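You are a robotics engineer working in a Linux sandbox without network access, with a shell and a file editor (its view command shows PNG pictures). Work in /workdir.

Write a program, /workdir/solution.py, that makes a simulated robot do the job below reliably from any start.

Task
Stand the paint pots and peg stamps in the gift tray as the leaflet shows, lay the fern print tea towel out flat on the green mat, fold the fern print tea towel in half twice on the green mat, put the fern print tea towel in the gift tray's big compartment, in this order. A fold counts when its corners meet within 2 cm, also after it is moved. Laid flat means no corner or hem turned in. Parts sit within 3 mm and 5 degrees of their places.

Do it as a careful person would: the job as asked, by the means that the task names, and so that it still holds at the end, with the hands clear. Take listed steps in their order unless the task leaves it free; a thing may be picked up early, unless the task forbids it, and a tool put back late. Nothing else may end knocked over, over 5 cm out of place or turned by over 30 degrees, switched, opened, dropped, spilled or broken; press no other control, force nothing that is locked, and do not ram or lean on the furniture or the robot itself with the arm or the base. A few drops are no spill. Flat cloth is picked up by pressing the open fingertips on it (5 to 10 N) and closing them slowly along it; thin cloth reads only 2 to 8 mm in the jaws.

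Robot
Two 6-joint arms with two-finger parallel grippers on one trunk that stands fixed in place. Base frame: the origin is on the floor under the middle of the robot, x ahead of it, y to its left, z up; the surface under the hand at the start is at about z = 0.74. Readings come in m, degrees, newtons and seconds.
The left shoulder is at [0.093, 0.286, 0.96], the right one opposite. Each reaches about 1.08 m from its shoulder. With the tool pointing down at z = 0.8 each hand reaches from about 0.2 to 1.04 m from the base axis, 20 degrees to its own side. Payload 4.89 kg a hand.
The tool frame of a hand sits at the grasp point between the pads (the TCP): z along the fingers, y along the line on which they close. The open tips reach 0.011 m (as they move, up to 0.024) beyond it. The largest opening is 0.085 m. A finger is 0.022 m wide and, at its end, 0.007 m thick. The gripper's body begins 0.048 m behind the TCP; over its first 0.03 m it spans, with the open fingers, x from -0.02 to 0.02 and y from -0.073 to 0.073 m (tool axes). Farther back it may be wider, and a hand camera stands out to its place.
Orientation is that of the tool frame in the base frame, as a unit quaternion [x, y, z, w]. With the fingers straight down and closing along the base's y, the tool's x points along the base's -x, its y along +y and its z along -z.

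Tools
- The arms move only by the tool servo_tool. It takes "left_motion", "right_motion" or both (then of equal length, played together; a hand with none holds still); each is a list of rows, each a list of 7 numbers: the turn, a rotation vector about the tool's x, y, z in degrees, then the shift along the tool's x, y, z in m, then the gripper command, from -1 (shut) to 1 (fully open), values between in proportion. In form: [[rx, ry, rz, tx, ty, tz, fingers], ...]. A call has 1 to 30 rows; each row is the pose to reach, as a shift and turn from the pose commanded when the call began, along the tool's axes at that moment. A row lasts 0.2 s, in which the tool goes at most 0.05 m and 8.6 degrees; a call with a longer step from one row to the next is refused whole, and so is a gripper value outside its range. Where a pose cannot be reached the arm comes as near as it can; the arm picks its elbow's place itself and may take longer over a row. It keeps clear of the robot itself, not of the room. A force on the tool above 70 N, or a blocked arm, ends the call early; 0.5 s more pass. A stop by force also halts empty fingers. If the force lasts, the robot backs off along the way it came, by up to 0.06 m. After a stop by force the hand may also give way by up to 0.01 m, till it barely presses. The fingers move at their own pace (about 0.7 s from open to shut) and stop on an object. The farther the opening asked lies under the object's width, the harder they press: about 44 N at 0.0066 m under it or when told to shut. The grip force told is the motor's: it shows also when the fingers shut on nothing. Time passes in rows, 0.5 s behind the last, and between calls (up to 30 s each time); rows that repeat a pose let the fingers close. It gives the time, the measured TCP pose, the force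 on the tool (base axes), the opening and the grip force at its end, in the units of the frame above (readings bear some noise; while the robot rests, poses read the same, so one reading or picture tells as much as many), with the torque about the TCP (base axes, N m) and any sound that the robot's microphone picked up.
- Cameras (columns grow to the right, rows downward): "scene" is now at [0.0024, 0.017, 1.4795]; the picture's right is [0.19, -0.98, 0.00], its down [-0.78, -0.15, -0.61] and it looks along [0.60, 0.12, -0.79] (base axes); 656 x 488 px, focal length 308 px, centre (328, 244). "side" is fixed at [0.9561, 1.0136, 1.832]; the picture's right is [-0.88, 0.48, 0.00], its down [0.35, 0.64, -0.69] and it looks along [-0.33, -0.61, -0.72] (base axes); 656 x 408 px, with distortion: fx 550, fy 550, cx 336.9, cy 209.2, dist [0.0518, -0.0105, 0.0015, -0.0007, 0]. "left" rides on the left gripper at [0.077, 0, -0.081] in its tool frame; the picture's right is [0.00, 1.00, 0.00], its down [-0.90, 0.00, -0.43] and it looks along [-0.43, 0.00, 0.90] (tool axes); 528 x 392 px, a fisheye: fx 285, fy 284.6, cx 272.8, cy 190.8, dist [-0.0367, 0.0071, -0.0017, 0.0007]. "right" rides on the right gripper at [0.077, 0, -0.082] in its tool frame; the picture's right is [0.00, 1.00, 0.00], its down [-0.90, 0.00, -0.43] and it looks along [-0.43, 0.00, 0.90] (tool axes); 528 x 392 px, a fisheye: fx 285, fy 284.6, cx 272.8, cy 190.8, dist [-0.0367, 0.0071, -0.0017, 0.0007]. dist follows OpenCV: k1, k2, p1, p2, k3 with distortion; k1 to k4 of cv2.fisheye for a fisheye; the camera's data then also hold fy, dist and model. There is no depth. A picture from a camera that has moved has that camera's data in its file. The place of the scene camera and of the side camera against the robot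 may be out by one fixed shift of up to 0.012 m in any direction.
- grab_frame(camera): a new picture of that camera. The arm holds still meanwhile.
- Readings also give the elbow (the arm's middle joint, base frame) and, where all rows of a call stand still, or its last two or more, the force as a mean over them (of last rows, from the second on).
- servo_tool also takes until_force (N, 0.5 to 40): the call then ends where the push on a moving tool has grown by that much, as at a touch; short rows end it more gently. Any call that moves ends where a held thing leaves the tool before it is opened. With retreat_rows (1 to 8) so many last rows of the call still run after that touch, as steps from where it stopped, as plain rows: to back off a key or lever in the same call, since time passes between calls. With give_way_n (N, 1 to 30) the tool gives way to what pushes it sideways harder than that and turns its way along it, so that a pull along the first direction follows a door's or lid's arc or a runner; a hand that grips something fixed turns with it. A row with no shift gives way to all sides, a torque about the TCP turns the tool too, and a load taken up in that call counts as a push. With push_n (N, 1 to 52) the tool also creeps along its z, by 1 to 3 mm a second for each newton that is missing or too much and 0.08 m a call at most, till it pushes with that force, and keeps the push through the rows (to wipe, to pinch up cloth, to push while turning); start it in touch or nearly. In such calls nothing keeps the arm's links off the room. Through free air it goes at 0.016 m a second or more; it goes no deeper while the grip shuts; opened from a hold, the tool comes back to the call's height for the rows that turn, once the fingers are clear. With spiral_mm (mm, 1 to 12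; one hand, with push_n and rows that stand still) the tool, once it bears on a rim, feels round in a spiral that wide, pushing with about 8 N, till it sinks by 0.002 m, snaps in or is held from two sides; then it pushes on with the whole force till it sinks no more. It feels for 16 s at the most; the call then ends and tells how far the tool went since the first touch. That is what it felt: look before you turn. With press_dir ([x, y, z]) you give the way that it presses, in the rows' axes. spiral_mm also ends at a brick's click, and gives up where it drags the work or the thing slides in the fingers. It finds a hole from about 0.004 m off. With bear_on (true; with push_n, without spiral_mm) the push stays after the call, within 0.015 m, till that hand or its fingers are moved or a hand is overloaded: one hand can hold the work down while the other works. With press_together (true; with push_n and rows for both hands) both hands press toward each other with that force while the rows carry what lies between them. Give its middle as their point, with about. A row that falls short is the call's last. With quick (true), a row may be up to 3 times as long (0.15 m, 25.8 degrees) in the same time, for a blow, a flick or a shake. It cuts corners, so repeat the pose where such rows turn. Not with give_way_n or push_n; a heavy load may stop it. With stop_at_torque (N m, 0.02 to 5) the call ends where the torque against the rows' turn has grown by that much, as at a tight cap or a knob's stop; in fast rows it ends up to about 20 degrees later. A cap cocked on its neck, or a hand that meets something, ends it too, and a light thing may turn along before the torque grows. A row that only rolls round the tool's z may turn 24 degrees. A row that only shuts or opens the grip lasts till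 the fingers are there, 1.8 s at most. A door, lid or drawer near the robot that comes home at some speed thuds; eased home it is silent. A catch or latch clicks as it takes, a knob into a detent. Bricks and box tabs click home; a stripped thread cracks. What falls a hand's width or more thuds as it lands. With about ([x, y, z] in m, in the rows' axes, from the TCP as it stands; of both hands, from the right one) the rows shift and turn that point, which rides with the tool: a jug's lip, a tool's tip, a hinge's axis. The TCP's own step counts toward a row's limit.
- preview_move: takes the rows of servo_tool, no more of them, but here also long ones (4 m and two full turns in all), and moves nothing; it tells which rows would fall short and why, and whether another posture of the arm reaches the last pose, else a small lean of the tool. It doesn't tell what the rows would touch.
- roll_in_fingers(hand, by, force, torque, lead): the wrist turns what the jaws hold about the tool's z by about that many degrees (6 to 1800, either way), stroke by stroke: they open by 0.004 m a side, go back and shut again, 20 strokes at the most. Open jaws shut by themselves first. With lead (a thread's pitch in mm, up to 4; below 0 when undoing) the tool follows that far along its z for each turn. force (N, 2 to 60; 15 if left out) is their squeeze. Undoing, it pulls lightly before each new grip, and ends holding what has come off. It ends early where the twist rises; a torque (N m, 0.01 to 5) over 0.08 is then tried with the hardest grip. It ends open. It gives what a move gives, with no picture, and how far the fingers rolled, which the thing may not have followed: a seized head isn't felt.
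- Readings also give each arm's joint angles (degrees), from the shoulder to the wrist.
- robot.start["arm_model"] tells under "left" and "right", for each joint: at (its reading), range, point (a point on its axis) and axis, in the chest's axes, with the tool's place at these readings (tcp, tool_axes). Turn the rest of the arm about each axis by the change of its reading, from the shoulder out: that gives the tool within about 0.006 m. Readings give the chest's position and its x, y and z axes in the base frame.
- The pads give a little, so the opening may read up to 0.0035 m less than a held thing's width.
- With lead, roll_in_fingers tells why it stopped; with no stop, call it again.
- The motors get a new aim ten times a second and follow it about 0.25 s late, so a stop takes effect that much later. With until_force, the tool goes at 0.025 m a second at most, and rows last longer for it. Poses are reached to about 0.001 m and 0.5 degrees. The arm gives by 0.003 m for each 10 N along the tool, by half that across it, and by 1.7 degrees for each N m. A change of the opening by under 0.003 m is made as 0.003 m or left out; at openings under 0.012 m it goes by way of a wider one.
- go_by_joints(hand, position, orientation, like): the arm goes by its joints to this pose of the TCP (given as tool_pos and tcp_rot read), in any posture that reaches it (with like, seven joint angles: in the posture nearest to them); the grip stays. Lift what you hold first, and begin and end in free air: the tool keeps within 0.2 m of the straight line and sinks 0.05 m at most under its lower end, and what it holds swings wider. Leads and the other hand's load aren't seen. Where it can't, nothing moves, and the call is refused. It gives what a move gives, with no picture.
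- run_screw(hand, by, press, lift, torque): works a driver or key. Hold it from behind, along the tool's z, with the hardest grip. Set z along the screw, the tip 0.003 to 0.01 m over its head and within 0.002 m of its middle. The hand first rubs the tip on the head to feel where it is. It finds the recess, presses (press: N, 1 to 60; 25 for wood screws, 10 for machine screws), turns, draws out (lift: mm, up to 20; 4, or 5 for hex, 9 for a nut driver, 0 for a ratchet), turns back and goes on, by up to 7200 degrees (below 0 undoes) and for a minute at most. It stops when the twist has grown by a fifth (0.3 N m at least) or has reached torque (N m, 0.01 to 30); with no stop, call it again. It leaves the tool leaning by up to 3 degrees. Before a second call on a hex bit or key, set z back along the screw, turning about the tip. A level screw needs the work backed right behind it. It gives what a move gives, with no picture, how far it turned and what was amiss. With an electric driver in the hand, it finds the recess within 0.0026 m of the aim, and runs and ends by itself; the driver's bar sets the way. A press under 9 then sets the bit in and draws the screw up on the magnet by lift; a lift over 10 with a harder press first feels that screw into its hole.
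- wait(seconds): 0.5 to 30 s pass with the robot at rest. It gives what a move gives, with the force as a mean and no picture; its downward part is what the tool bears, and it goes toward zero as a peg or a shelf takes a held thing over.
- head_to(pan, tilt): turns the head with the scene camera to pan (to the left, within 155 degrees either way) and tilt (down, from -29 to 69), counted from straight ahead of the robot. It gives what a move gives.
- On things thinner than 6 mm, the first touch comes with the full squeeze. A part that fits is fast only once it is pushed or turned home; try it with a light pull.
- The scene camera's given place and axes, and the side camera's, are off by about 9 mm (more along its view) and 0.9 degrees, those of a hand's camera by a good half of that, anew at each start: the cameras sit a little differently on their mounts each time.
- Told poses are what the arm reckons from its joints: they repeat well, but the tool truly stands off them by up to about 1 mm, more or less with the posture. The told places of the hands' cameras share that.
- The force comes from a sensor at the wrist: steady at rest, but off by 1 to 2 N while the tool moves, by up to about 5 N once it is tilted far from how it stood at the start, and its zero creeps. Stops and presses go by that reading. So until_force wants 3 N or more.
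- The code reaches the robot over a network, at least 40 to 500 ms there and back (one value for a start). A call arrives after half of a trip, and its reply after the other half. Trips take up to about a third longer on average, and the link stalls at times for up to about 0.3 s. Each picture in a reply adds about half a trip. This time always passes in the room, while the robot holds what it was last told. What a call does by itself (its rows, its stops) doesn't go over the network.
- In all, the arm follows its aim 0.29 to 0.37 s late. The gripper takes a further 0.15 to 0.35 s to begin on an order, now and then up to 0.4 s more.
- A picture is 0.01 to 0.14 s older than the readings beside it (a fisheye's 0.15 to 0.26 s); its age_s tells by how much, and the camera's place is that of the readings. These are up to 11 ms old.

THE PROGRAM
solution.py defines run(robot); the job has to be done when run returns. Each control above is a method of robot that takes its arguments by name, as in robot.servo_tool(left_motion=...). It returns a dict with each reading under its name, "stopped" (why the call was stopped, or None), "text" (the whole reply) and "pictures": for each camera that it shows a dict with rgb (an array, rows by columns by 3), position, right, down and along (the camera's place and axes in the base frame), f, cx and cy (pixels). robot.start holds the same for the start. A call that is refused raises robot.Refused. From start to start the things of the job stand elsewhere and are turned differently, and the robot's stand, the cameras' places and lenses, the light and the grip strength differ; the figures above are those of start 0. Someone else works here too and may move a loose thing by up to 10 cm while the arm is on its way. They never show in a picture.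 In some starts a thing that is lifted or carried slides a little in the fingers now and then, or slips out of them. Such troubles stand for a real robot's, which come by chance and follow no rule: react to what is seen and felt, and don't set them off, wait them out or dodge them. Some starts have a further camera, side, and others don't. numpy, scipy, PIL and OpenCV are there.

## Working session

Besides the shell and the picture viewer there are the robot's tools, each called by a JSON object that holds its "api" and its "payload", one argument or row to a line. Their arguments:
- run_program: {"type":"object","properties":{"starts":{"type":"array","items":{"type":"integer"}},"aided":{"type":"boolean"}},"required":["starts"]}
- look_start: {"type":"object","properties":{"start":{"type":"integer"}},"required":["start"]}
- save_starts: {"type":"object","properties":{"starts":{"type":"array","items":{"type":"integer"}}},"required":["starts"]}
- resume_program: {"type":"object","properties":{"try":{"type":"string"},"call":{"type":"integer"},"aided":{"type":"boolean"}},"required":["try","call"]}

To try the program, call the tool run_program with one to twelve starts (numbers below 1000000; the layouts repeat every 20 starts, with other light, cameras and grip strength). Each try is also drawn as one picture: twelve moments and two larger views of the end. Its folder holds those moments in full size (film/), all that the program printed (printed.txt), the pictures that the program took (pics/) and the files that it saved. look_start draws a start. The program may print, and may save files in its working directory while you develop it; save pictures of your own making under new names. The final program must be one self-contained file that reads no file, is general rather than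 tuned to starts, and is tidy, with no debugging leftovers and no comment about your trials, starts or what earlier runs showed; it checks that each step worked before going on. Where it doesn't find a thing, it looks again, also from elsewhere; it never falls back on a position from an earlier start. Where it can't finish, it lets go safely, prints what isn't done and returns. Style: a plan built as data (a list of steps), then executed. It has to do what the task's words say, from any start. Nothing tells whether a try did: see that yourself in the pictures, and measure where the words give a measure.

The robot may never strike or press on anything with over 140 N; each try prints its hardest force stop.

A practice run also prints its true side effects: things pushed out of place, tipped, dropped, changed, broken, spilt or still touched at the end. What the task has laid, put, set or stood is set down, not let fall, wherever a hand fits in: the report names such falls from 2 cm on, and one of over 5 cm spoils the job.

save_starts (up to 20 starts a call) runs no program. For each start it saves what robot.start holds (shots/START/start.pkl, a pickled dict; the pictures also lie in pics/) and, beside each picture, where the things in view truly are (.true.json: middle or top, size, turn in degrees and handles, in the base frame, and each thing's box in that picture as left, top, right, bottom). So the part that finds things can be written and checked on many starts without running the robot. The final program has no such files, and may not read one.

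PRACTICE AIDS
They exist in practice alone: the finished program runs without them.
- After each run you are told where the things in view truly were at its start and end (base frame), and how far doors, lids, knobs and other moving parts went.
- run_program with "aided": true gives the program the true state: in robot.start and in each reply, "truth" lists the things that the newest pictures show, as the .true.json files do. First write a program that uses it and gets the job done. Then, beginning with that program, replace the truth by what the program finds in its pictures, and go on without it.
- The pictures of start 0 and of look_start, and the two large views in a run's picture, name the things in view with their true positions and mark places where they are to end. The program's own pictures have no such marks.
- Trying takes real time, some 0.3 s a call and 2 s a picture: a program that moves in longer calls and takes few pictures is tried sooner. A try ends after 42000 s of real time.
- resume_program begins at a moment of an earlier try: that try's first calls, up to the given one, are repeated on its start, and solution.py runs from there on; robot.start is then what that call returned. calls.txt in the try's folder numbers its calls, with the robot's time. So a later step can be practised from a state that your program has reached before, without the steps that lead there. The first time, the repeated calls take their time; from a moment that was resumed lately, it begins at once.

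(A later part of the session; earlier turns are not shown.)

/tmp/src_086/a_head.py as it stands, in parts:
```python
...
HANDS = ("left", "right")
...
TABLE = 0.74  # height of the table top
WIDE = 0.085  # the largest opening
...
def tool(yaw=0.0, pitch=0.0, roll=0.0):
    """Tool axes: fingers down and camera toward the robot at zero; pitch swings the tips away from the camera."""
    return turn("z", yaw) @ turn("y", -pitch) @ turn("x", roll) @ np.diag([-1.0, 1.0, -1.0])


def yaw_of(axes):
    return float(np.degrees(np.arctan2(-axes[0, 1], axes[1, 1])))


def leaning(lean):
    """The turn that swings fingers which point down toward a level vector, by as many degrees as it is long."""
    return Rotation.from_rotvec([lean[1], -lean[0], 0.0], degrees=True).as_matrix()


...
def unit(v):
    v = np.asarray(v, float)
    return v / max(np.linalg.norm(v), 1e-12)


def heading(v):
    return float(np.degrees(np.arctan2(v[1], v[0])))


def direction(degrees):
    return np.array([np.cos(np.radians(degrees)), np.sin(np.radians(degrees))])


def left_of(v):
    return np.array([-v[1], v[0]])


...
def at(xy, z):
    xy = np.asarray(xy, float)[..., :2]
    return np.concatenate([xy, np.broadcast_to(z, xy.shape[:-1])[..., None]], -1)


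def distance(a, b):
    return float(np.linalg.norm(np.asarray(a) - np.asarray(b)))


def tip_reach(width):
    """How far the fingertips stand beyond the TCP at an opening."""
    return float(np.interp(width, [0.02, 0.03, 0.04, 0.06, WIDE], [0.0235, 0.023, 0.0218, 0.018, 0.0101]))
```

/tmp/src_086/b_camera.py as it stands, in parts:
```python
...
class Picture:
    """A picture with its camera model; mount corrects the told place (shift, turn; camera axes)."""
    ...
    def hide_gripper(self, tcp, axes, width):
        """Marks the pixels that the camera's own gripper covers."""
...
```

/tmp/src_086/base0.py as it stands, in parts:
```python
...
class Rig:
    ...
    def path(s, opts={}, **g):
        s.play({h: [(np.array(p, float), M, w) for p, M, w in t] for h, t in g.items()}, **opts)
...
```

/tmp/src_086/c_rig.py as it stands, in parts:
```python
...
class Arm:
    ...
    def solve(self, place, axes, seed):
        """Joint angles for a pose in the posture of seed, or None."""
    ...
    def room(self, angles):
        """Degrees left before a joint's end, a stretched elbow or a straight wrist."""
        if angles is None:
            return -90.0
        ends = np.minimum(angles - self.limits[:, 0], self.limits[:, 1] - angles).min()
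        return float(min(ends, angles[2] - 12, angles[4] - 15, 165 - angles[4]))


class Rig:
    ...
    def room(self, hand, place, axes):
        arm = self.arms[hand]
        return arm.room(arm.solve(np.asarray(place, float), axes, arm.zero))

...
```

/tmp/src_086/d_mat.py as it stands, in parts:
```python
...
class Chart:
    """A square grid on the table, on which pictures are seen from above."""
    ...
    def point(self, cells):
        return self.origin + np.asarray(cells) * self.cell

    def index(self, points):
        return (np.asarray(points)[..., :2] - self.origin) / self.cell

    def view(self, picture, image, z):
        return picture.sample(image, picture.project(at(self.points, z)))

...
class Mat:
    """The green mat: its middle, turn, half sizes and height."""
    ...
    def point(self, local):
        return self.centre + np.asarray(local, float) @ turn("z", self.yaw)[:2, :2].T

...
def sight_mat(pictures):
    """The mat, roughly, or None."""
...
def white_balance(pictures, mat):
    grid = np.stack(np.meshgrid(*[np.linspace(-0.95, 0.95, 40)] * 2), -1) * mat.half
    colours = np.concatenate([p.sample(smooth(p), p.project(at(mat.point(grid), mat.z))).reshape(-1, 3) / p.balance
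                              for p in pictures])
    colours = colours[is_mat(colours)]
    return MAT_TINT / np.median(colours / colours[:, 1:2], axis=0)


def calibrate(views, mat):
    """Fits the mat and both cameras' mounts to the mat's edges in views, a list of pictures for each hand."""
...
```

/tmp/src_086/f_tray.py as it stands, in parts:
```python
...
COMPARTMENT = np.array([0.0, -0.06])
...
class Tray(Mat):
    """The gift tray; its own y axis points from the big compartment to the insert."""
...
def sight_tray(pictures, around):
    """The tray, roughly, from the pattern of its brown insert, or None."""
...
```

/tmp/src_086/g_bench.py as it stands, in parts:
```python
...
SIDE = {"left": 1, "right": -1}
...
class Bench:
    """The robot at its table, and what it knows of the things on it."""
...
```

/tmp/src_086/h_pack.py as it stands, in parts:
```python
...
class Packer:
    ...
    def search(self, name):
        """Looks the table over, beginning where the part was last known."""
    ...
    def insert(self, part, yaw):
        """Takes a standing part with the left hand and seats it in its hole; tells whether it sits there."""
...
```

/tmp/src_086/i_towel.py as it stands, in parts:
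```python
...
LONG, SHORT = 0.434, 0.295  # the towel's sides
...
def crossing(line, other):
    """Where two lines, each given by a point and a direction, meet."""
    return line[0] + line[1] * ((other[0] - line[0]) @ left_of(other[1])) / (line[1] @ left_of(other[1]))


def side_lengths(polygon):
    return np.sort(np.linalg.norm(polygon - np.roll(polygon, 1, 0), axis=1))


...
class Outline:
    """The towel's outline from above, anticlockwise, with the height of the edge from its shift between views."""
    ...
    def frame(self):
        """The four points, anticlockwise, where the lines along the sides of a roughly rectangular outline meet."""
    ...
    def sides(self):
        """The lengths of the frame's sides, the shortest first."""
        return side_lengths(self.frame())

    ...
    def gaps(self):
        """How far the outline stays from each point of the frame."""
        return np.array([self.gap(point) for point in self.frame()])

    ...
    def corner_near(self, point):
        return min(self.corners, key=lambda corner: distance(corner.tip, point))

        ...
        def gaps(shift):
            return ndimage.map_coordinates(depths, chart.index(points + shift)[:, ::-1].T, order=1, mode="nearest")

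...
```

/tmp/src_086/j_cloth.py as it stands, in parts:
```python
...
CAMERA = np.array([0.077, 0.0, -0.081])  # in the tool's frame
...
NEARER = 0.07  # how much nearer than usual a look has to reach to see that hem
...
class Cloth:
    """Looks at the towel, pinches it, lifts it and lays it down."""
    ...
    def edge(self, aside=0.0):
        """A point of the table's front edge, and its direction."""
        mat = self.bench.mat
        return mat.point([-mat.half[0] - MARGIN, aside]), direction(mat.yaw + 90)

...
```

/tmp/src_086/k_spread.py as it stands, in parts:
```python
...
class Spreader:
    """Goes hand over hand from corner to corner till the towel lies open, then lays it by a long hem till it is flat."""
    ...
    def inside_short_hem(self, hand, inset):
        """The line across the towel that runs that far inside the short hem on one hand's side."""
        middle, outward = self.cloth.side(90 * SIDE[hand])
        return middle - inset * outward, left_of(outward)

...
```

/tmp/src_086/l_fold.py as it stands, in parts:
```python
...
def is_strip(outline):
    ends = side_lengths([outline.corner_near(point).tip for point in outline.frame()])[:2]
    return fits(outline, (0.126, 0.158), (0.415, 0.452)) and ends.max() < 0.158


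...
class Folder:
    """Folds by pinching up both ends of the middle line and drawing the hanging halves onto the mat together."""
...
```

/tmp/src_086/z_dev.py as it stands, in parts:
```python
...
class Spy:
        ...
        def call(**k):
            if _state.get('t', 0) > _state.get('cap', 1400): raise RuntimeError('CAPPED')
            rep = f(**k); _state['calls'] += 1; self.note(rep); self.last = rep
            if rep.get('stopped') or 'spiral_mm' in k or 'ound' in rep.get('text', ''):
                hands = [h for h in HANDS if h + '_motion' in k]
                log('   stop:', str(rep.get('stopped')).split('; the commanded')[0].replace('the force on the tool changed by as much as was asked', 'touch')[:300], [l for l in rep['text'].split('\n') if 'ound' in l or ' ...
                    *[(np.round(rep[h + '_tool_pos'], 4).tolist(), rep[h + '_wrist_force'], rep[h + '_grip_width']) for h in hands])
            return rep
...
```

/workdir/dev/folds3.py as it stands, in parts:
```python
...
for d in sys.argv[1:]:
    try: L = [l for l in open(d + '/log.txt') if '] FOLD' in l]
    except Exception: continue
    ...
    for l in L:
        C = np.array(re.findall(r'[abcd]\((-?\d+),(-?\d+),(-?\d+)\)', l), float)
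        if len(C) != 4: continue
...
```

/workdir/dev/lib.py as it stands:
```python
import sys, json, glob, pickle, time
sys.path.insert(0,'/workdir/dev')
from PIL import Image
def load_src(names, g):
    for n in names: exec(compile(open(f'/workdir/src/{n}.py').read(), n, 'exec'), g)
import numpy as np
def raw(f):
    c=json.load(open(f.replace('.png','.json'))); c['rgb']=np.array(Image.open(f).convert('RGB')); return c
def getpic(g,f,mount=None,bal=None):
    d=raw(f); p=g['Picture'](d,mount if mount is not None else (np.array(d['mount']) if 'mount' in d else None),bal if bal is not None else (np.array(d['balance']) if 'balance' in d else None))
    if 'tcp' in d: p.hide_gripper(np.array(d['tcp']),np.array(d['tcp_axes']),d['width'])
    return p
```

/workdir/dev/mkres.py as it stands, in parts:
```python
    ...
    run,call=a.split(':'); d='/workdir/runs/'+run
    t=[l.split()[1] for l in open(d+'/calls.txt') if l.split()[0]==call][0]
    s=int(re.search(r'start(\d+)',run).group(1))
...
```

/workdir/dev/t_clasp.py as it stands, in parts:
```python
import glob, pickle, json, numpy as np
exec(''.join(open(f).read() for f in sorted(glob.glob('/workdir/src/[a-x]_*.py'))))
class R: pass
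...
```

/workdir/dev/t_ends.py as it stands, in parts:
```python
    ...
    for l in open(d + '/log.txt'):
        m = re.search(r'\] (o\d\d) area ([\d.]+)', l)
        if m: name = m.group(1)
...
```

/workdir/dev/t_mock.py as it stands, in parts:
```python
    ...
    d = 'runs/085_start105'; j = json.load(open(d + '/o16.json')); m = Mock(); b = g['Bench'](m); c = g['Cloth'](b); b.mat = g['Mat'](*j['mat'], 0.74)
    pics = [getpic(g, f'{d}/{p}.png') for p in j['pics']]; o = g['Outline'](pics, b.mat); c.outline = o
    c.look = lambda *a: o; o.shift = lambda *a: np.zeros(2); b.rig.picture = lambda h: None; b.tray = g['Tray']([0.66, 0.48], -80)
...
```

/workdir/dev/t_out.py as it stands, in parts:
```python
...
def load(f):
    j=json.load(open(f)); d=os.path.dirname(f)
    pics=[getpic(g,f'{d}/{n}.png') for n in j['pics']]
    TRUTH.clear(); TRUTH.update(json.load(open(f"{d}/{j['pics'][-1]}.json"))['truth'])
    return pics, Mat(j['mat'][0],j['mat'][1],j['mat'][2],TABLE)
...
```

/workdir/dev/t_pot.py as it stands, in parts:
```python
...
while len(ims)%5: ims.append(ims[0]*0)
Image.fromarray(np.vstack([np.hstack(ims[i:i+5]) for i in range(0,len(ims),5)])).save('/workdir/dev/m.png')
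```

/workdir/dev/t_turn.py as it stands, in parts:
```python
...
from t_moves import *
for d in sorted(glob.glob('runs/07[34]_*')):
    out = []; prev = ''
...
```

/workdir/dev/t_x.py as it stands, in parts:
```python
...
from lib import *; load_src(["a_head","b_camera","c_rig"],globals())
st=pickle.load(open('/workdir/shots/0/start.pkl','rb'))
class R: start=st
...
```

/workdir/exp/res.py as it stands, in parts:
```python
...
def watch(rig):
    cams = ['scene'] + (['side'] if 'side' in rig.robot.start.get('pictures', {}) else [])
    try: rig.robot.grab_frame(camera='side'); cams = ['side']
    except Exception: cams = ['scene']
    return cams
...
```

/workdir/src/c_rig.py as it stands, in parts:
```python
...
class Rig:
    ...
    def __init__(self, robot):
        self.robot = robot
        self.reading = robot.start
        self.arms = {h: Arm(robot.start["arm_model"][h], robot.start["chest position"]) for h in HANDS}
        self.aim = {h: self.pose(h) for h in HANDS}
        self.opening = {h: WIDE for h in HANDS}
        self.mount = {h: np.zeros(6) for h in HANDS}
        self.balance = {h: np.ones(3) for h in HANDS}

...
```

```bash
cd /workdir; cat > dev/real.py <<'E'
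"""Offline access to the pictures of a run of the real program."""
import sys, json, glob, re, os, pickle, types; sys.path.insert(0, '/workdir/dev')
from lib import *
g = {}; exec(''.join(open(f).read() for f in sorted(glob.glob('/workdir/src/[a-x]_*.py'))), g); globals().update(g)
start = pickle.load(open('/workdir/shots/0/start.pkl', 'rb'))
np.set_printoptions(precision=0, suppress=True, linewidth=200)
class Run:
    def __init__(s, d):
        s.d = d; s.files = sorted((f for f in glob.glob(d + '/pics/*.png') if not os.path.basename(f).startswith('000')), key=lambda f: int(os.path.basename(f).split('_')[0]))
        G = [l.split() for l in open(d + '/calls.txt') if 'grab_frame' in l]; s.call = [int(l[0]) for l in G]; s.t = np.array([float(l[1]) for l in G]); assert len(G) == len(s.files), (len(G), len(s.files))
        s.hand = [f.split('_')[-1][:-4] for f in s.files]; s.mount = {h: np.zeros(6) for h in HANDS}; s.bal = {h: np.ones(3) for h in HANDS}
        s.done = [(int(m.group(1)), m.group(2)) for m in re.finditer(r'Done at (\d+) s: (.*)\.', open(d + '/printed.txt').read())]
        c = '/tmp/cal_' + os.path.basename(d) + '.pkl'
        if not os.path.exists(c):
            views = {h: [s.pic(k) for k in range(len(s.t)) if s.t[k] < s.done[0][0] + 1 and s.hand[k] == h] for h in HANDS}
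            mat = sight_mat(views['left'][:-3] + views['right'][:-3])
            for h in HANDS:
                s.bal[h] = white_balance(views[h], mat)
                for p in views[h]: p.balance = s.bal[h]
            mat, mount, _ = calibrate(views, mat); tray = sight_tray(views['left'], mat.point([0, 0.4])); pickle.dump((mat.__dict__, mount, s.bal, (tray.centre, tray.yaw)), open(c, 'wb'))
        m, s.mount, s.bal, t = pickle.load(open(c, 'rb')); s.mat = Mat.__new__(Mat); s.mat.__dict__.update(m); s.tray = Tray(*t)
    def pose(s, k):
        j = json.load(open(s.files[k][:-3] + 'json')); C = np.array([j['right'], j['down'], j['along']]).T
        axes = Rotation.from_matrix(C @ np.array([[0, 1, 0], [-.903, 0, -.43], [-.43, 0, .903]])).as_matrix(); return np.array(j['position']) - axes @ CAMERA, axes, np.array(j['position'])
    def pic(s, k, width=WIDE):
        p = Picture(raw(s.files[k]), s.mount[s.hand[k]], s.bal[s.hand[k]]); p.hide_gripper(*s.pose(k)[:2], width); return p
    def looks(s):
        z = np.array([abs(s.pose(k)[2][2] - TABLE - 0.4) < 0.004 for k in range(len(s.t))]); k = int(np.searchsorted(s.t, s.done[8][0])); out = []
        while k < len(z) - 2:
            if z[k:k + 3].all() and len(set(s.hand[k:k + 3])) == 1: out.append(k); k += 3
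            else: k += 1
        return out
    def outline(s, k, nearer=NEARER): return Outline([s.pic(j) for j in range(k, k + 3)], s.mat, nearer)
    def top(s, k, centre, half, cell=0.001, z=TABLE + 0.003, text=''):
        ch = Chart(centre, np.array(half), cell); p = s.pic(k); im = np.ascontiguousarray(np.clip(ch.view(p, p.rgb.astype(np.float32), z), 0, 255).astype(np.uint8).transpose(1, 0, 2)[::-1, ::-1])
        cv2.putText(im, f'{s.t[k]:.0f}s c{s.call[k]} {text}', (2, 11), 0, 0.4, (255, 255, 0)); return im
    def setup(s):
        b = Bench(types.SimpleNamespace(start=start)); b.mat, b.tray = s.mat, s.tray; c = Cloth(b); return b, c, Spreader(c), Folder(c)
def sheet(ims, cols, f='/workdir/dev/m.png'):
    h, w = max(i.shape[0] for i in ims), max(i.shape[1] for i in ims); W = np.zeros((h * -(-len(ims) // cols), w * cols, 3), np.uint8)
    for n, i in enumerate(ims): W[h * (n // cols):h * (n // cols) + i.shape[0], w * (n % cols):w * (n % cols) + i.shape[1]] = i
    Image.fromarray(W).save(f)
E
cat > /tmp/a.py <<'E'
import sys; sys.path.insert(0, 'dev')
from real import *
ims = []
for n, t0, t1 in ((123, 2060, 2300), (135, 1515, 1800), (120, 745, 1000), (133, 690, 860)):
    r = Run(f'runs/086_start{n}'); L = [k for k in r.looks() if t0 + 10 < r.t[k] < t1]; row = []
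    for k in L:
        o = r.outline(k); print(n, r.t[k], r.call[k], o.sides() * 1000, o.gaps() * 1000)
    o = r.outline(L[0]); F = o.frame(); near = sorted(F, key=lambda p: p[0])
    row.append(r.top(L[0] + 1, np.mean(near[:2], 0) + [0.06, 0], [0.13, 0.11], 0.0007)); row.append(r.top(L[0], np.mean(near[2:], 0) - [0.06, 0], [0.13, 0.11], 0.0007))
    for k in L[1:3]: row.append(r.top(k + (k != L[1]), r.outline(k).centre, [0.13, 0.11], 0.0007))
    k = len(r.t) - 1 if n != 133 else L[3]; row.append(r.top(k, r.tray.point(COMPARTMENT) if n != 133 else r.outline(k).centre, [0.16, 0.135], 0.00086)); ims += row
sheet(ims, 5)
E
python /tmp/a.py
```

```text
123 2130.4 1015 [135. 153. 421. 443.] [3. 6. 4. 8.]
123 2183.9 1036 [146. 154. 218. 225.] [6. 5. 7. 2.]
123 2223.8 1055 [143. 155. 210. 223.] [4. 5. 5. 2.]
135 1582.3 764 [147. 149. 433. 433.] [4. 3. 6. 6.]
135 1638.5 785 [149. 151. 215. 227.] [ 4.  6. 13.  3.]
135 1678.8 804 [141. 155. 217. 217.] [11.  3.  5. 10.]
120 805.5 438 [135. 152. 426. 445.] [9. 2. 6. 0.]
120 856.8 459 [149. 150. 217. 219.] [3. 1. 6. 7.]
120 893.5 478 [139. 156. 212. 218.] [6. 5. 5. 3.]
133 756.1 381 [149. 152. 425. 437.] [2. 1. 4. 2.]
133 808.6 402 [152. 152. 219. 222.] [4. 3. 3. 5.]
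133 851.0 422 [150. 152. 198. 209.] [7. 4. 4. 4.]Traceback (most recent call last):
  File "/tmp/a.py", line 11, in <module>
    k = len(r.t) - 1 if n != 133 else L[3]; row.append(r.top(k, r.tray.point(COMPARTMENT) if n != 133 else r.outline(k).centre, [0.16, 0.135], 0.00086)); ims += row
                                      ~^^^
IndexError: list index out of range
```

View /workdir/dev/m.png

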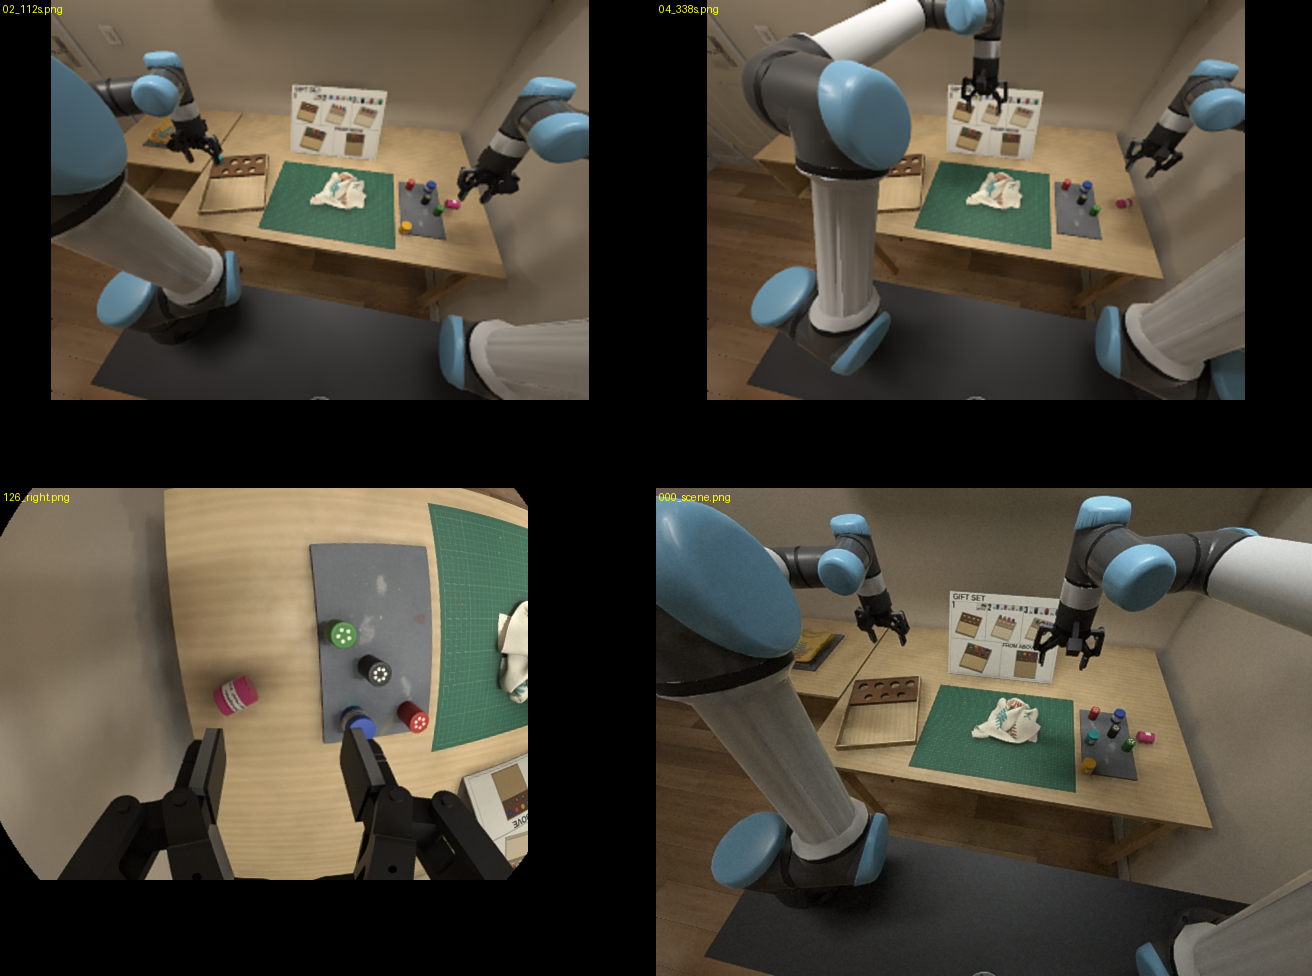

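```bash
cd /workdir; sed -i 's/(133, 690, 860)/(133, 690, 868)/' /tmp/a.py; python /tmp/a.py | tail -3
```

```text
133 808.6 402 [152. 152. 219. 222.] [4. 3. 3. 5.]
133 851.0 422 [150. 152. 198. 209.] [7. 4. 4. 4.]
133 861.8 429 [150. 152. 198. 208.] [6. 3. 4. 5.]
```

View /workdir/dev/m.png

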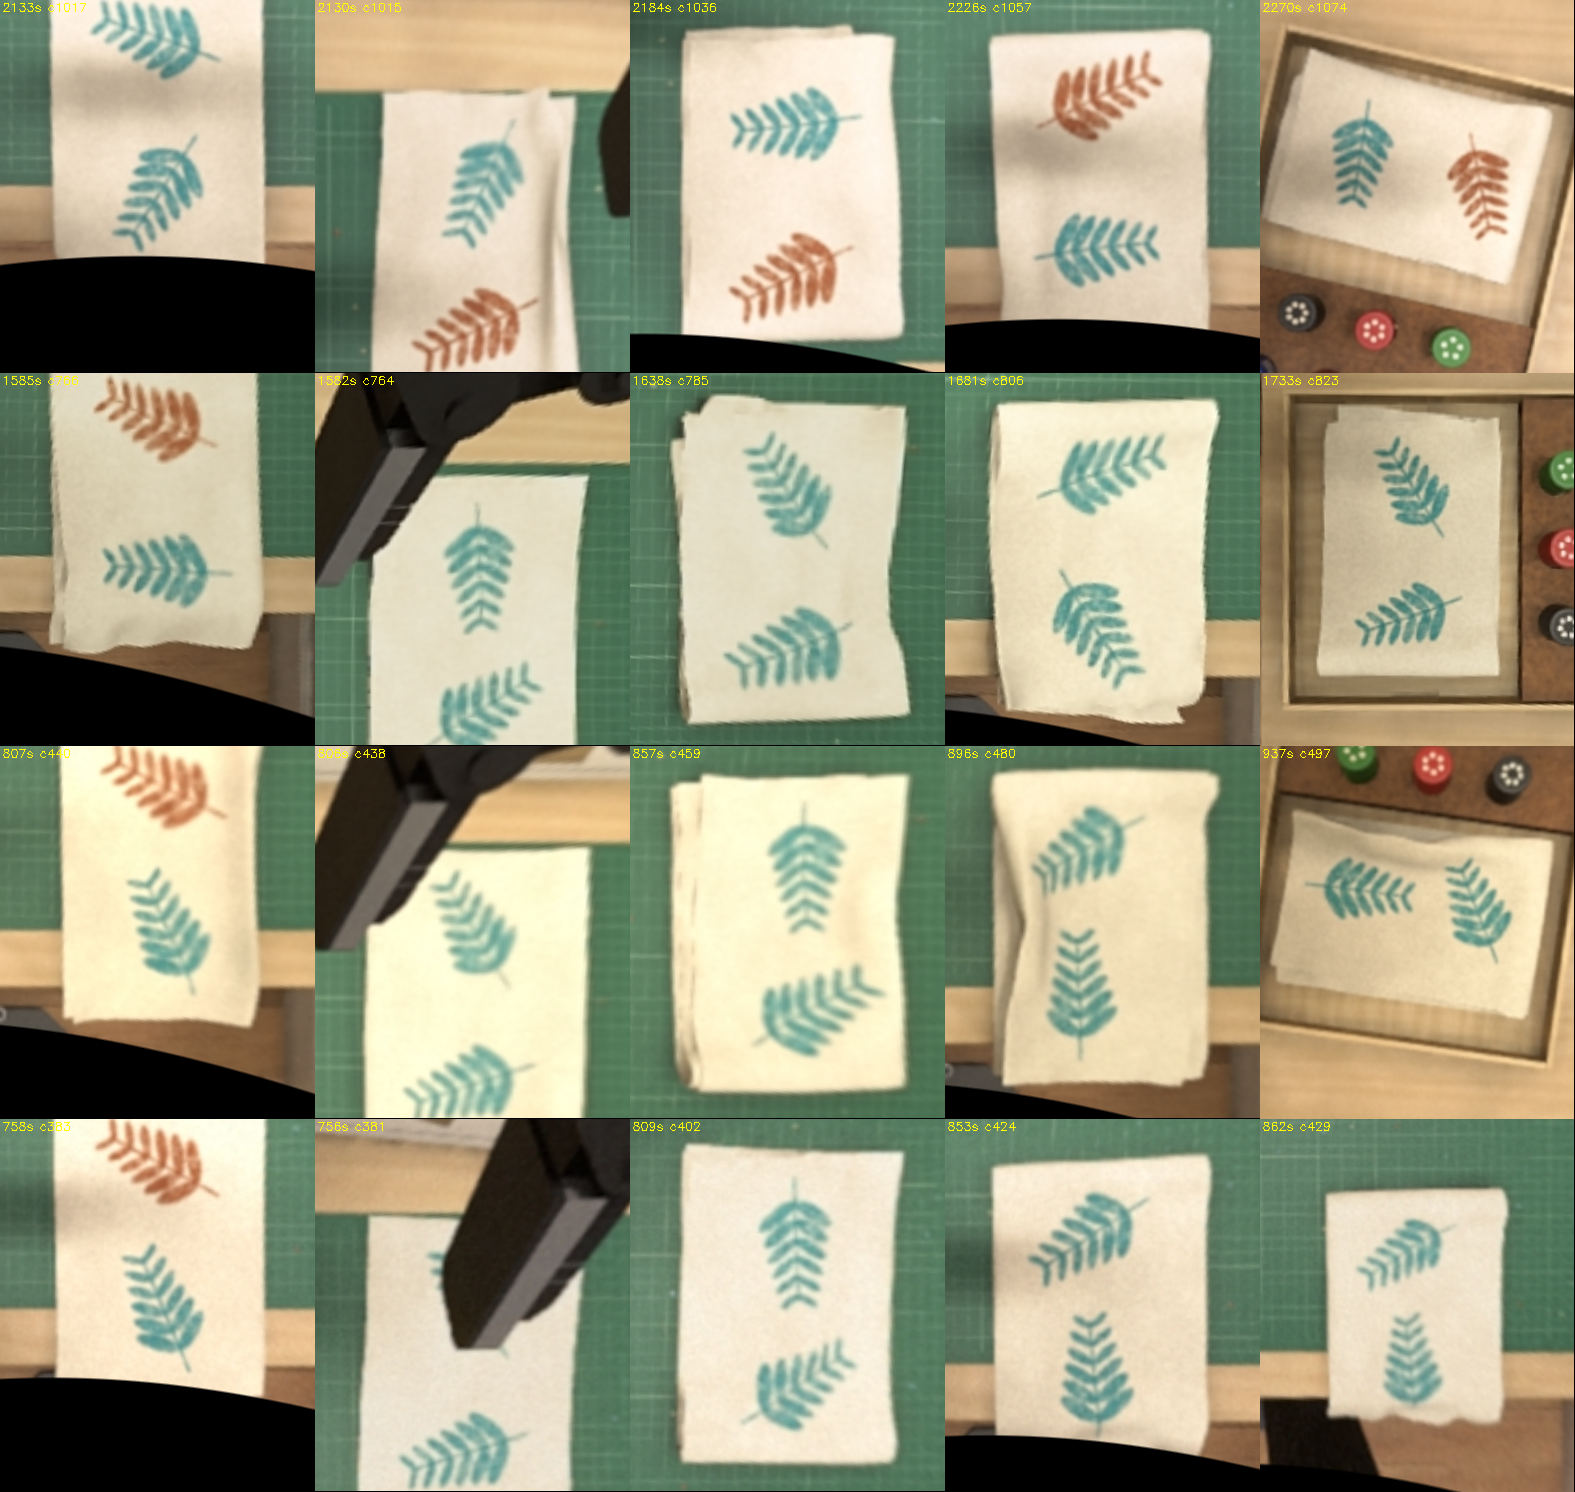

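```bash
cd /workdir; cat > dev/t_strip.py <<'E'
import sys, re; sys.path.insert(0, 'dev')
from real import *
def widths(o):
    F = sorted(o.frame(), key=lambda p: p[0]); near, far = np.mean(F[:2], 0), np.mean(F[2:], 0); way = unit(far - near); L = distance(near, far)
    a, s = (o.points - near) @ way, (o.points - near) @ left_of(way)
    return np.array([np.ptp(s[np.abs(a - x) < 0.006]) for x in (0.022, 0.06, L / 2, L - 0.06, L - 0.016)]) * 1000, L * 1000
for d in sorted(glob.glob('runs/06[8]_*') + glob.glob('runs/07[34]_*') + glob.glob('runs/085_*')):
    last = None; out = ''
    for l in open(d + '/log.txt'):
        m = re.search(r'\] (o\d\d) area', l)
        if m: last = m.group(1)
        if '] FOLD' in l:
            C = np.array(re.findall(r'[abcd]\((-?\d+),(-?\d+),(-?\d+)\)', l), float)
            if len(C) != 4: continue
            D = np.linalg.norm(C[:, None] - C, axis=2); P = np.linalg.norm(C[:, None, :2] - C[:, :2], axis=2)
            if last:
                j = json.load(open(f'{d}/{last}.json')); o = Outline([getpic(g, f'{d}/{p}.png') for p in j['pics']], Mat(*j['mat'], TABLE), NEARER)
            if D.max() > 300:
                k = np.argsort(C[:, 0]); w, L = widths(o); out += f" S{w} L{L:.0f} off {P[k[0], k[1]]:.0f},{P[k[2], k[3]]:.0f}"
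            elif last: F = o.frame(); c = np.linalg.norm(F * 1000 - C[:, :2].mean(0), axis=1).argmin(); out += f" | Q{o.sides() * 1000} g{o.gaps()[c] * 1000:.0f} ={D.max():.0f}"
            else: out += f" end {D.max():.0f}"
            last = None
    if out: print(d[6:].replace('_start', '/'), out.replace('.', ''))
for d in sorted(glob.glob('runs/086_*')):
    if '124' in d: continue
    r = Run(d); out = ''; flat = [t for t, w in r.done if 'flat' in w]
    for t in flat:
        for k in [k for k in r.looks() if t + 10 < r.t[k] < t + 175][:3]:
            o = r.outline(k)
            if o.sides()[3] > 0.3: w, L = widths(o); out += f" S{w} L{L:.0f}"
            else: out += f" | Q{o.sides() * 1000} g{o.gaps() * 1000}"
    print(d[6:].replace('_start', '/'), out.replace('.', ''))
E
python dev/t_strip.py
```

```text
68/61  S[134 139 139 137 140] L432 off 5,5 | Q[138 140 218 221] g3 =9 end 26
68/62  S[140 138 137 136 139] L436 off 5,3 S[140 138 137 136 139] L436 off 5,3 S[140 138 137 136 139] L436 off 5,3
68/63  S[140 140 138 135 137] L431 off 8,4 | Q[137 139 215 219] g3 =10 end 12
68/64  S[134 141 142 141 143] L437 off 9,8 | Q[134 145 208 227] g3 =14 end 162
68/66  S[138 138 138 137 138] L437 off 5,6 | Q[138 139 218 218] g4 =14 end 44
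68/67  S[147 146 149 138 140] L440 off 18,6 | Q[148 153 220 221] g6 =16 end 30
68/70  S[137 136 143 148 153] L436 off 5,8 | Q[151 151 219 220] g9 =19 end 17
73/81  S[147 149 149 149 151] L436 off 9,10 | Q[153 154 221 222] g4 =15 | Q[151 154 206 208] g5 =94
73/83  S[148 150 149 150 151] L434 off 9,6 | Q[153 154 219 223] g2 =14 | Q[149 155 206 210] g3 =13
73/84  S[135 139 138 137 139] L437 off 7,4 | Q[134 140 220 220] g4 =14 | Q[135 136 202 210] g5 =177
73/87  S[137 136 141 141 142] L435 off 4,7 | Q[139 139 221 223] g5 =12 | Q[137 139 208 212] g5 =199
73/89  S[137 136 137 134 139] L438 off 3,4 | Q[138 138 220 220] g4 =10 | Q[135 140 204 210] g4 =58
73/95  S[138 136 137 137 138] L434 off 4,6 | Q[134 142 217 220] g6 =13 | Q[133 141 206 208] g6 =20
73/98  S[147 145 150 150 150] L441 off 14,9 | Q[152 155 221 224] g2 =24 | Q[152 154 204 204] g3 =210
74/83  S[149 149 148 156 161] L434 off 2,24 | Q[152 159 222 223] g6 =24 end 24 | Q[153 154 218 224] g4 =27
74/84  S[151 148 151 153 151] L435 off 9,4 | Q[153 153 218 220] g1 =10 end 13 | Q[150 153 213 220] g4 =12
74/87  S[151 145 145 139 143] L438 off 5,5 | Q[148 153 221 222] g6 =12 end 16 | Q[140 157 214 229] g5 =14
74/89  S[137 138 139 137 138] L439 off 8,5 | Q[139 140 216 219] g3 =11 end 14 | Q[137 140 211 224] g4 =11
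74/90  S[149 148 149 150 150] L437 off 4,7 | Q[151 151 219 219] g3 =11 end 13 | Q[151 151 211 215] g4 =51
74/95  S[144 138 131 136 137] L432 off 5,6 | Q[139 158 208 228] g2 =7 end 15 | Q[142 153 210 214] g0 =92
74/96  S[137 137 137 135 138] L434 off 1,3 | Q[136 137 219 221] g2 =15 end 18 | Q[134 139 213 219] g4 =14
74/98  S[150 149 151 151 152] L433 off 7,6 | Q[152 154 218 223] g3 =9 end 10 | Q[152 153 215 217] g4 =11
85/100  S[148 148 149 150 150] L434 off 9,4 | Q[152 152 218 219] g4 =18
85/101  S[144 147 144 138 140] L434 off 10,4 | Q[148 152 217 221] g4 =13
85/102  S[138 135 136 134 137] L441 off 7,1 | Q[138 139 221 222] g3 =14
85/105  S[150 147 151 151 153] L436 off 7,5 | Q[150 153 220 222] g2 =11
85/106  S[148 147 147 147 150] L438 off 9,12 | Q[151 153 220 224] g3 =17
85/108  S[149 146 148 149 149] L428 off 7,8 | Q[151 156 218 221] g8 =18
85/111  S[144 144 148 150 148] L439 off 6,5 | Q[151 154 219 221] g3 =11
85/112  S[148 146 150 148 149] L437 off 19,7 | Q[151 153 218 219] g1 =21
85/114  S[147 146 149 148 150] L435 off 7,12 | Q[151 154 219 223] g4 =11
85/117  S[140 140 147 149 148] L436 off 8,7 | Q[150 152 217 220] g5 =17
85/119  S[148 147 148 149 149] L437 off 7,8 | Q[153 155 219 220] g4 =10
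86/120  S[141 139 142 151 152] L435 | Q[149 150 217 219] g[3 1 6 7] | Q[139 156 212 218] g[6 5 5 3]
86/121  S[147 148 150 150 150] L428 | Q[153 155 220 223] g[4 3 6 5] | Q[146 159 213 217] g[3 9 4 5]
86/123  S[149 146 146 143 146] L437 S[149 145 146 143 145] L436 S[147 146 146 143 145] L364 S[146 148 149 136 137] L432 | Q[146 154 218 225] g[6 5 7 2] | Q[143 155 210 223] g[4 5 5 2]
86/127  S[138 137 138 140 143] L436 | Q[138 140 219 222] g[4 4 2 5] | Q[137 139 216 220] g[7 4 5 3]
86/129  S[151 149 150 151 151] L438 | Q[153 154 221 221] g[4 3 3 5] | Q[152 154 219 221] g[6 4 3 3]
86/130  S[147 146 149 149 149] L437 | Q[151 155 217 225] g[3 2 7 4] | Q[148 152 216 217] g[7 2 4 3]
86/132  S[151 149 151 150 152] L437 | Q[153 154 219 221] g[5 3 3 6] | Q[153 154 217 217] g[5 4 4 3]
86/133  S[149 149 152 150 151] L431 | Q[152 152 219 222] g[4 3 3 5] | Q[150 152 198 209] g[7 4 4 4]
86/135  S[147 148 147 149 151] L433 | Q[149 151 215 227] g[ 4  6 13  3] | Q[141 155 217 217] g[11  3  5 10]
86/136  S[151 148 152 150 152] L432 | Q[151 153 219 222] g[4 3 2 4] | Q[150 153 212 216] g[3 3 4 3]
86/138  S[146 146 151 150 152] L436 | Q[152 154 218 220] g[3 1 2 6] | Q[151 154 215 218] g[4 5 4 4]
```

```bash
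cd /workdir; cat > dev/seq.py <<'E'
import sys; sys.path.insert(0, 'dev')
from real import *
r = Run(sys.argv[1]); t0, t1 = float(sys.argv[2]), float(sys.argv[3]); cell = float(sys.argv[4]) if len(sys.argv) > 4 else 0.0036
ims = []
for k in r.looks():
    if t0 < r.t[k] < t1:
        ch = Chart(r.mat.centre - [0.02, 0], np.array([0.25, 0.31]), cell); P = [r.pic(j) for j in range(k, k + 3)]
        V = np.array([ch.view(p, cv2.GaussianBlur(p.rgb.astype(np.float32), (0, 0), cell * 250), TABLE) for p in P]); S = np.array([ch.view(p, p.clear.astype(np.float32), TABLE) > 0.99 for p in P])
        im = np.where(S[2][..., None], V[2], np.where(S[1][..., None], V[1], V[0])).astype(np.uint8); im = np.ascontiguousarray(im.transpose(1, 0, 2)[::-1, ::-1])
        cv2.putText(im, f'{r.t[k]:.0f}', (2, 11), 0, 0.4, (0, 0, 255)); ims.append(im)
sheet(ims, int(1560 // ims[0].shape[1])); print(len(ims))
E
python dev/seq.py runs/086_start133 860 2700
```

```text
42
```

View /workdir/dev/m.png

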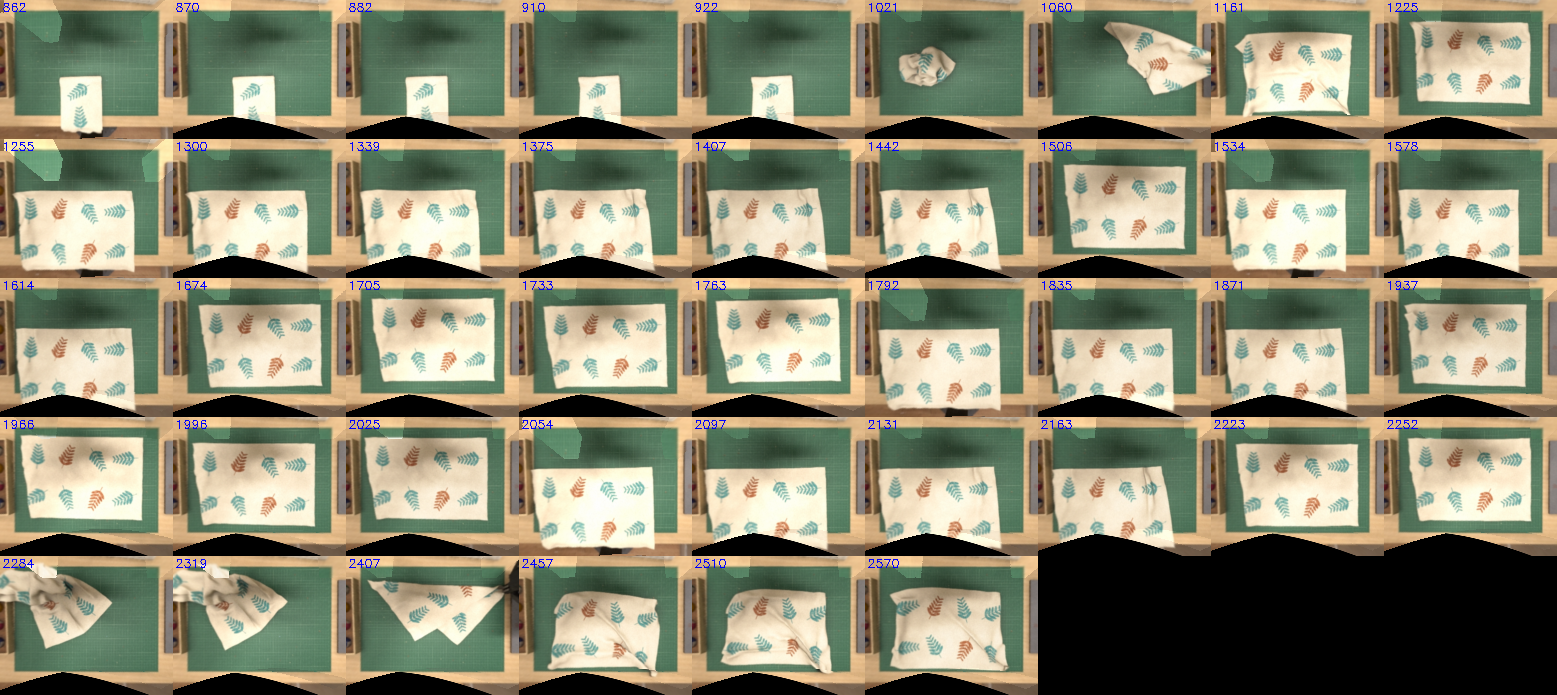

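```bash
cd /workdir; awk '$2>1253 && $2<1342 {printf "%s:%s%s ", $1, $2, ($4=="grab_frame"?"G":"")}' runs/086_start133/calls.txt; echo; cat > /tmp/b.py <<'E'
import sys; sys.path.insert(0, 'dev')
from real import *
r = Run('runs/086_start133'); b, c, s, f = r.setup()
for k in range(len(r.t)):
    if 1255 < r.t[k] < 1345: p, a, _ = r.pose(k); print(r.t[k], r.hand[k][0], p * 1000, round(yaw_of(a)), end='; ')
print()
for k in r.looks():
    if round(r.t[k]) in (1255, 1534, 1792, 2054):
        c.outline = r.outline(k); way = direction(r.mat.yaw)
        for hand in HANDS:
            spot = crossing(c.edge(), s.inside_short_hem(hand, 0.04)); axes = leaning(30 * way) @ tool(heading(way) - 90 * SIDE[hand]); under = -axes[:, 1] * np.sign(axes[2, 1])
            P = at(spot - 0.03 * way, TABLE + 0.1) - under * WIDE / 2 - tip_reach(WIDE) * axes[:, 2]; arm = b.rig.arms[hand]; q = arm.solve(P, axes, arm.zero)
            print(r.t[k], hand, spot * 1000, round(arm.room(q)), q)
print(arm.limits.T)
E
python /tmp/b.py; grep -h -E "stop:|CLASP" runs/08[1-4]_start93/log.txt | cut -c1-330 | head -12
```

```text
618:1254.4 619:1254.6G 620:1257.6 621:1257.8G 622:1260.2 623:1260.4G 624:1264.6 625:1267.4 626:1270.3 627:1275.1 628:1280.3 629:1283.6 630:1283.8G 631:1286.8 632:1287.1G 633:1289.2 634:1289.4G 635:1291.7 636:1293.2 637:1296.4 638:1299.8 639:1300.0G 640:1302.2 641:1302.4G 642:1304.6 643:1304.8G 644:1307.8 645:1308.1G 646:1311.7 647:1312.0G 648:1313.4 649:1314.5 650:1315.8 651:1328.8 652:1331.5 653:1332.9 654:1335.7 655:1337.0 656:1338.8 657:1339.0G 658:1341.2 659:1341.4G 
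1257.8 l [ 477.   69. 1064.] 0; 1260.4 l [ 617.  -91. 1036.] 0; 1283.8 r [ 663. -211. 1033.] 0; 1287.1 r [ 488. -130. 1073.] 0; 1289.4 r [ 634.  -10. 1039.] 0; 1300.0 l [ 665.  149. 1039.] 0; 1302.4 l [ 489.   71. 1078.] 0; 1304.8 l [ 635.  -91. 1046.] 0; 1308.1 l [602. 203. 852.] 0; 1312.0 r [ 608. -170.  847.] 0; 1339.0 l [ 665.  151. 1040.] 0; 1341.4 l [ 488.   71. 1078.] 0; 1343.8 l [ 634.  -91. 1045.] 0; 
1254.6 left [ 345. -142.] 49 [ 60.  28. 108. 152. 116. -33.]
1254.6 right [ 345. -157.] 13 [ 32.   2. 151. 179. 106. -61.]
1534.0 left [ 345. -144.] 49 [ 60.  29. 107. 152. 116. -33.]
1534.0 right [ 345. -157.] 13 [ 32.   2. 151. 179. 106. -61.]
1792.3 left [ 345. -142.] 49 [ 60.  28. 108. 152. 116. -34.]
1792.3 right [ 345. -160.] 12 [ 32.   1. 152. 179. 105. -62.]
2054.1 left [ 345. -140.] 49 [ 60.  28. 108. 152. 116. -34.]
2054.1 right [ 345. -160.] 12 [ 32.   1. 152. 179. 105. -62.]
[[-170.  -95.    2.  -66. -170. -175.]
 [ 170.  112.  164.  273.  170.  175.]]
[ 503.0 c33]    stop: stopped in row 8 (left hand): touch  ([0.5748, 0.1596, 1.2071], [-0.1, -3.1, 0.3], 0.0018) ([0.5751, -0.218, 1.207], [0.1, 1.4, -0.6], 0.0021)
```

```bash
cd /workdir; cat > /tmp/b.py <<'E'
import sys; sys.path.insert(0, 'dev')
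from real import *
r = Run('runs/086_start133'); b, c, s, f = r.setup(); ims = []
for k in r.looks():
    if round(r.t[k]) in (1225, 1255, 1534):
        o = c.outline = r.outline(k); print(r.t[k], (o.frame() * 1000).round().tolist(), o.area / LONG / SHORT)
        for j in (k + 1,):
            p = r.pic(j); im = o.chart.view(p, p.rgb.astype(np.float32), TABLE).astype(np.uint8).copy(); cv2.polylines(im, [o.chart.index(o.points).astype(np.int32)], True, (255, 0, 0)); ims.append(np.ascontiguousarray(im.transpose(1, 0, 2)[::-1, ::-1]))
sheet(ims, 3)
E
python /tmp/b.py
```

```text
1224.9 [[429.0, -244.0], [721.0, -245.0], [727.0, 174.0], [439.0, 147.0]] 0.9171867907611831
1254.6 [[233.0, -194.0], [618.0, -206.0], [618.0, 220.0], [677.0, 226.0]] 0.9411053846416226
1534.0 [[235.0, -193.0], [620.0, -209.0], [623.0, 232.0], [702.0, 244.0]] 0.9642925245293719
```

View /workdir/dev/m.png

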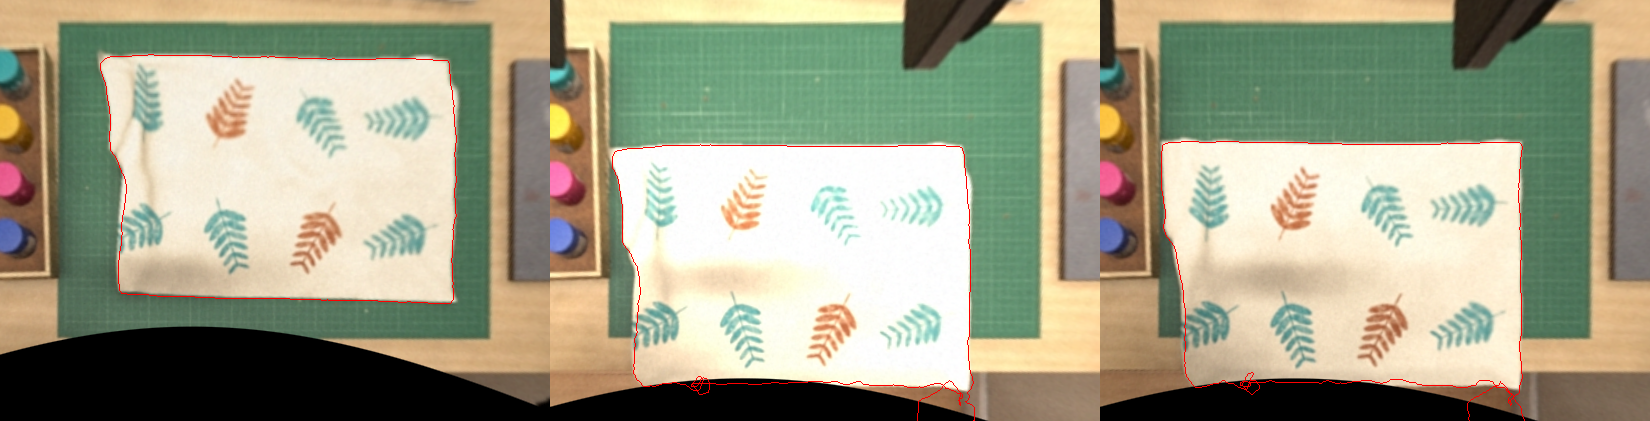

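```bash
cd /workdir; cat > /tmp/b.py <<'E'
import sys; sys.path.insert(0, 'dev')
from real import *
ims = []
r = Run('runs/086_start123')
for k in [k for k in r.looks() if 1200 < r.t[k] < 1262][:1] + [k for k in r.looks() if 2125 < r.t[k] < 2135]:
    o = r.outline(k); print(r.t[k], o.sides() * 1000, o.gaps() * 1000, side_lengths([o.corner_near(point).tip for point in o.frame()]) * 1000, is_strip(o))
    for j in (k, k + 2):
        p = r.pic(j); im = o.chart.view(p, p.rgb.astype(np.float32), TABLE).astype(np.uint8).copy(); cv2.polylines(im, [o.chart.index(o.points).astype(np.int32)], True, (255, 0, 0)); ims.append(np.ascontiguousarray(im.transpose(1, 0, 2)[::-1, ::-1][:, 80:320]))
r = Run('runs/086_start135'); k = r.call.index(764)
for j in (k + 1, k + 2): ims.append(r.top(j, r.mat.point([-0.2, -0.05]), [0.1, 0.09], 0.0006, z=TABLE))
sheet(ims, 6)
E
python /tmp/b.py
```

```text
1243.2 [143. 148. 432. 441.] [4. 2. 6. 2.] [146. 158. 433. 449.] False
2130.4 [135. 153. 421. 443.] [3. 6. 4. 8.] [137. 150. 435. 443.] True
```

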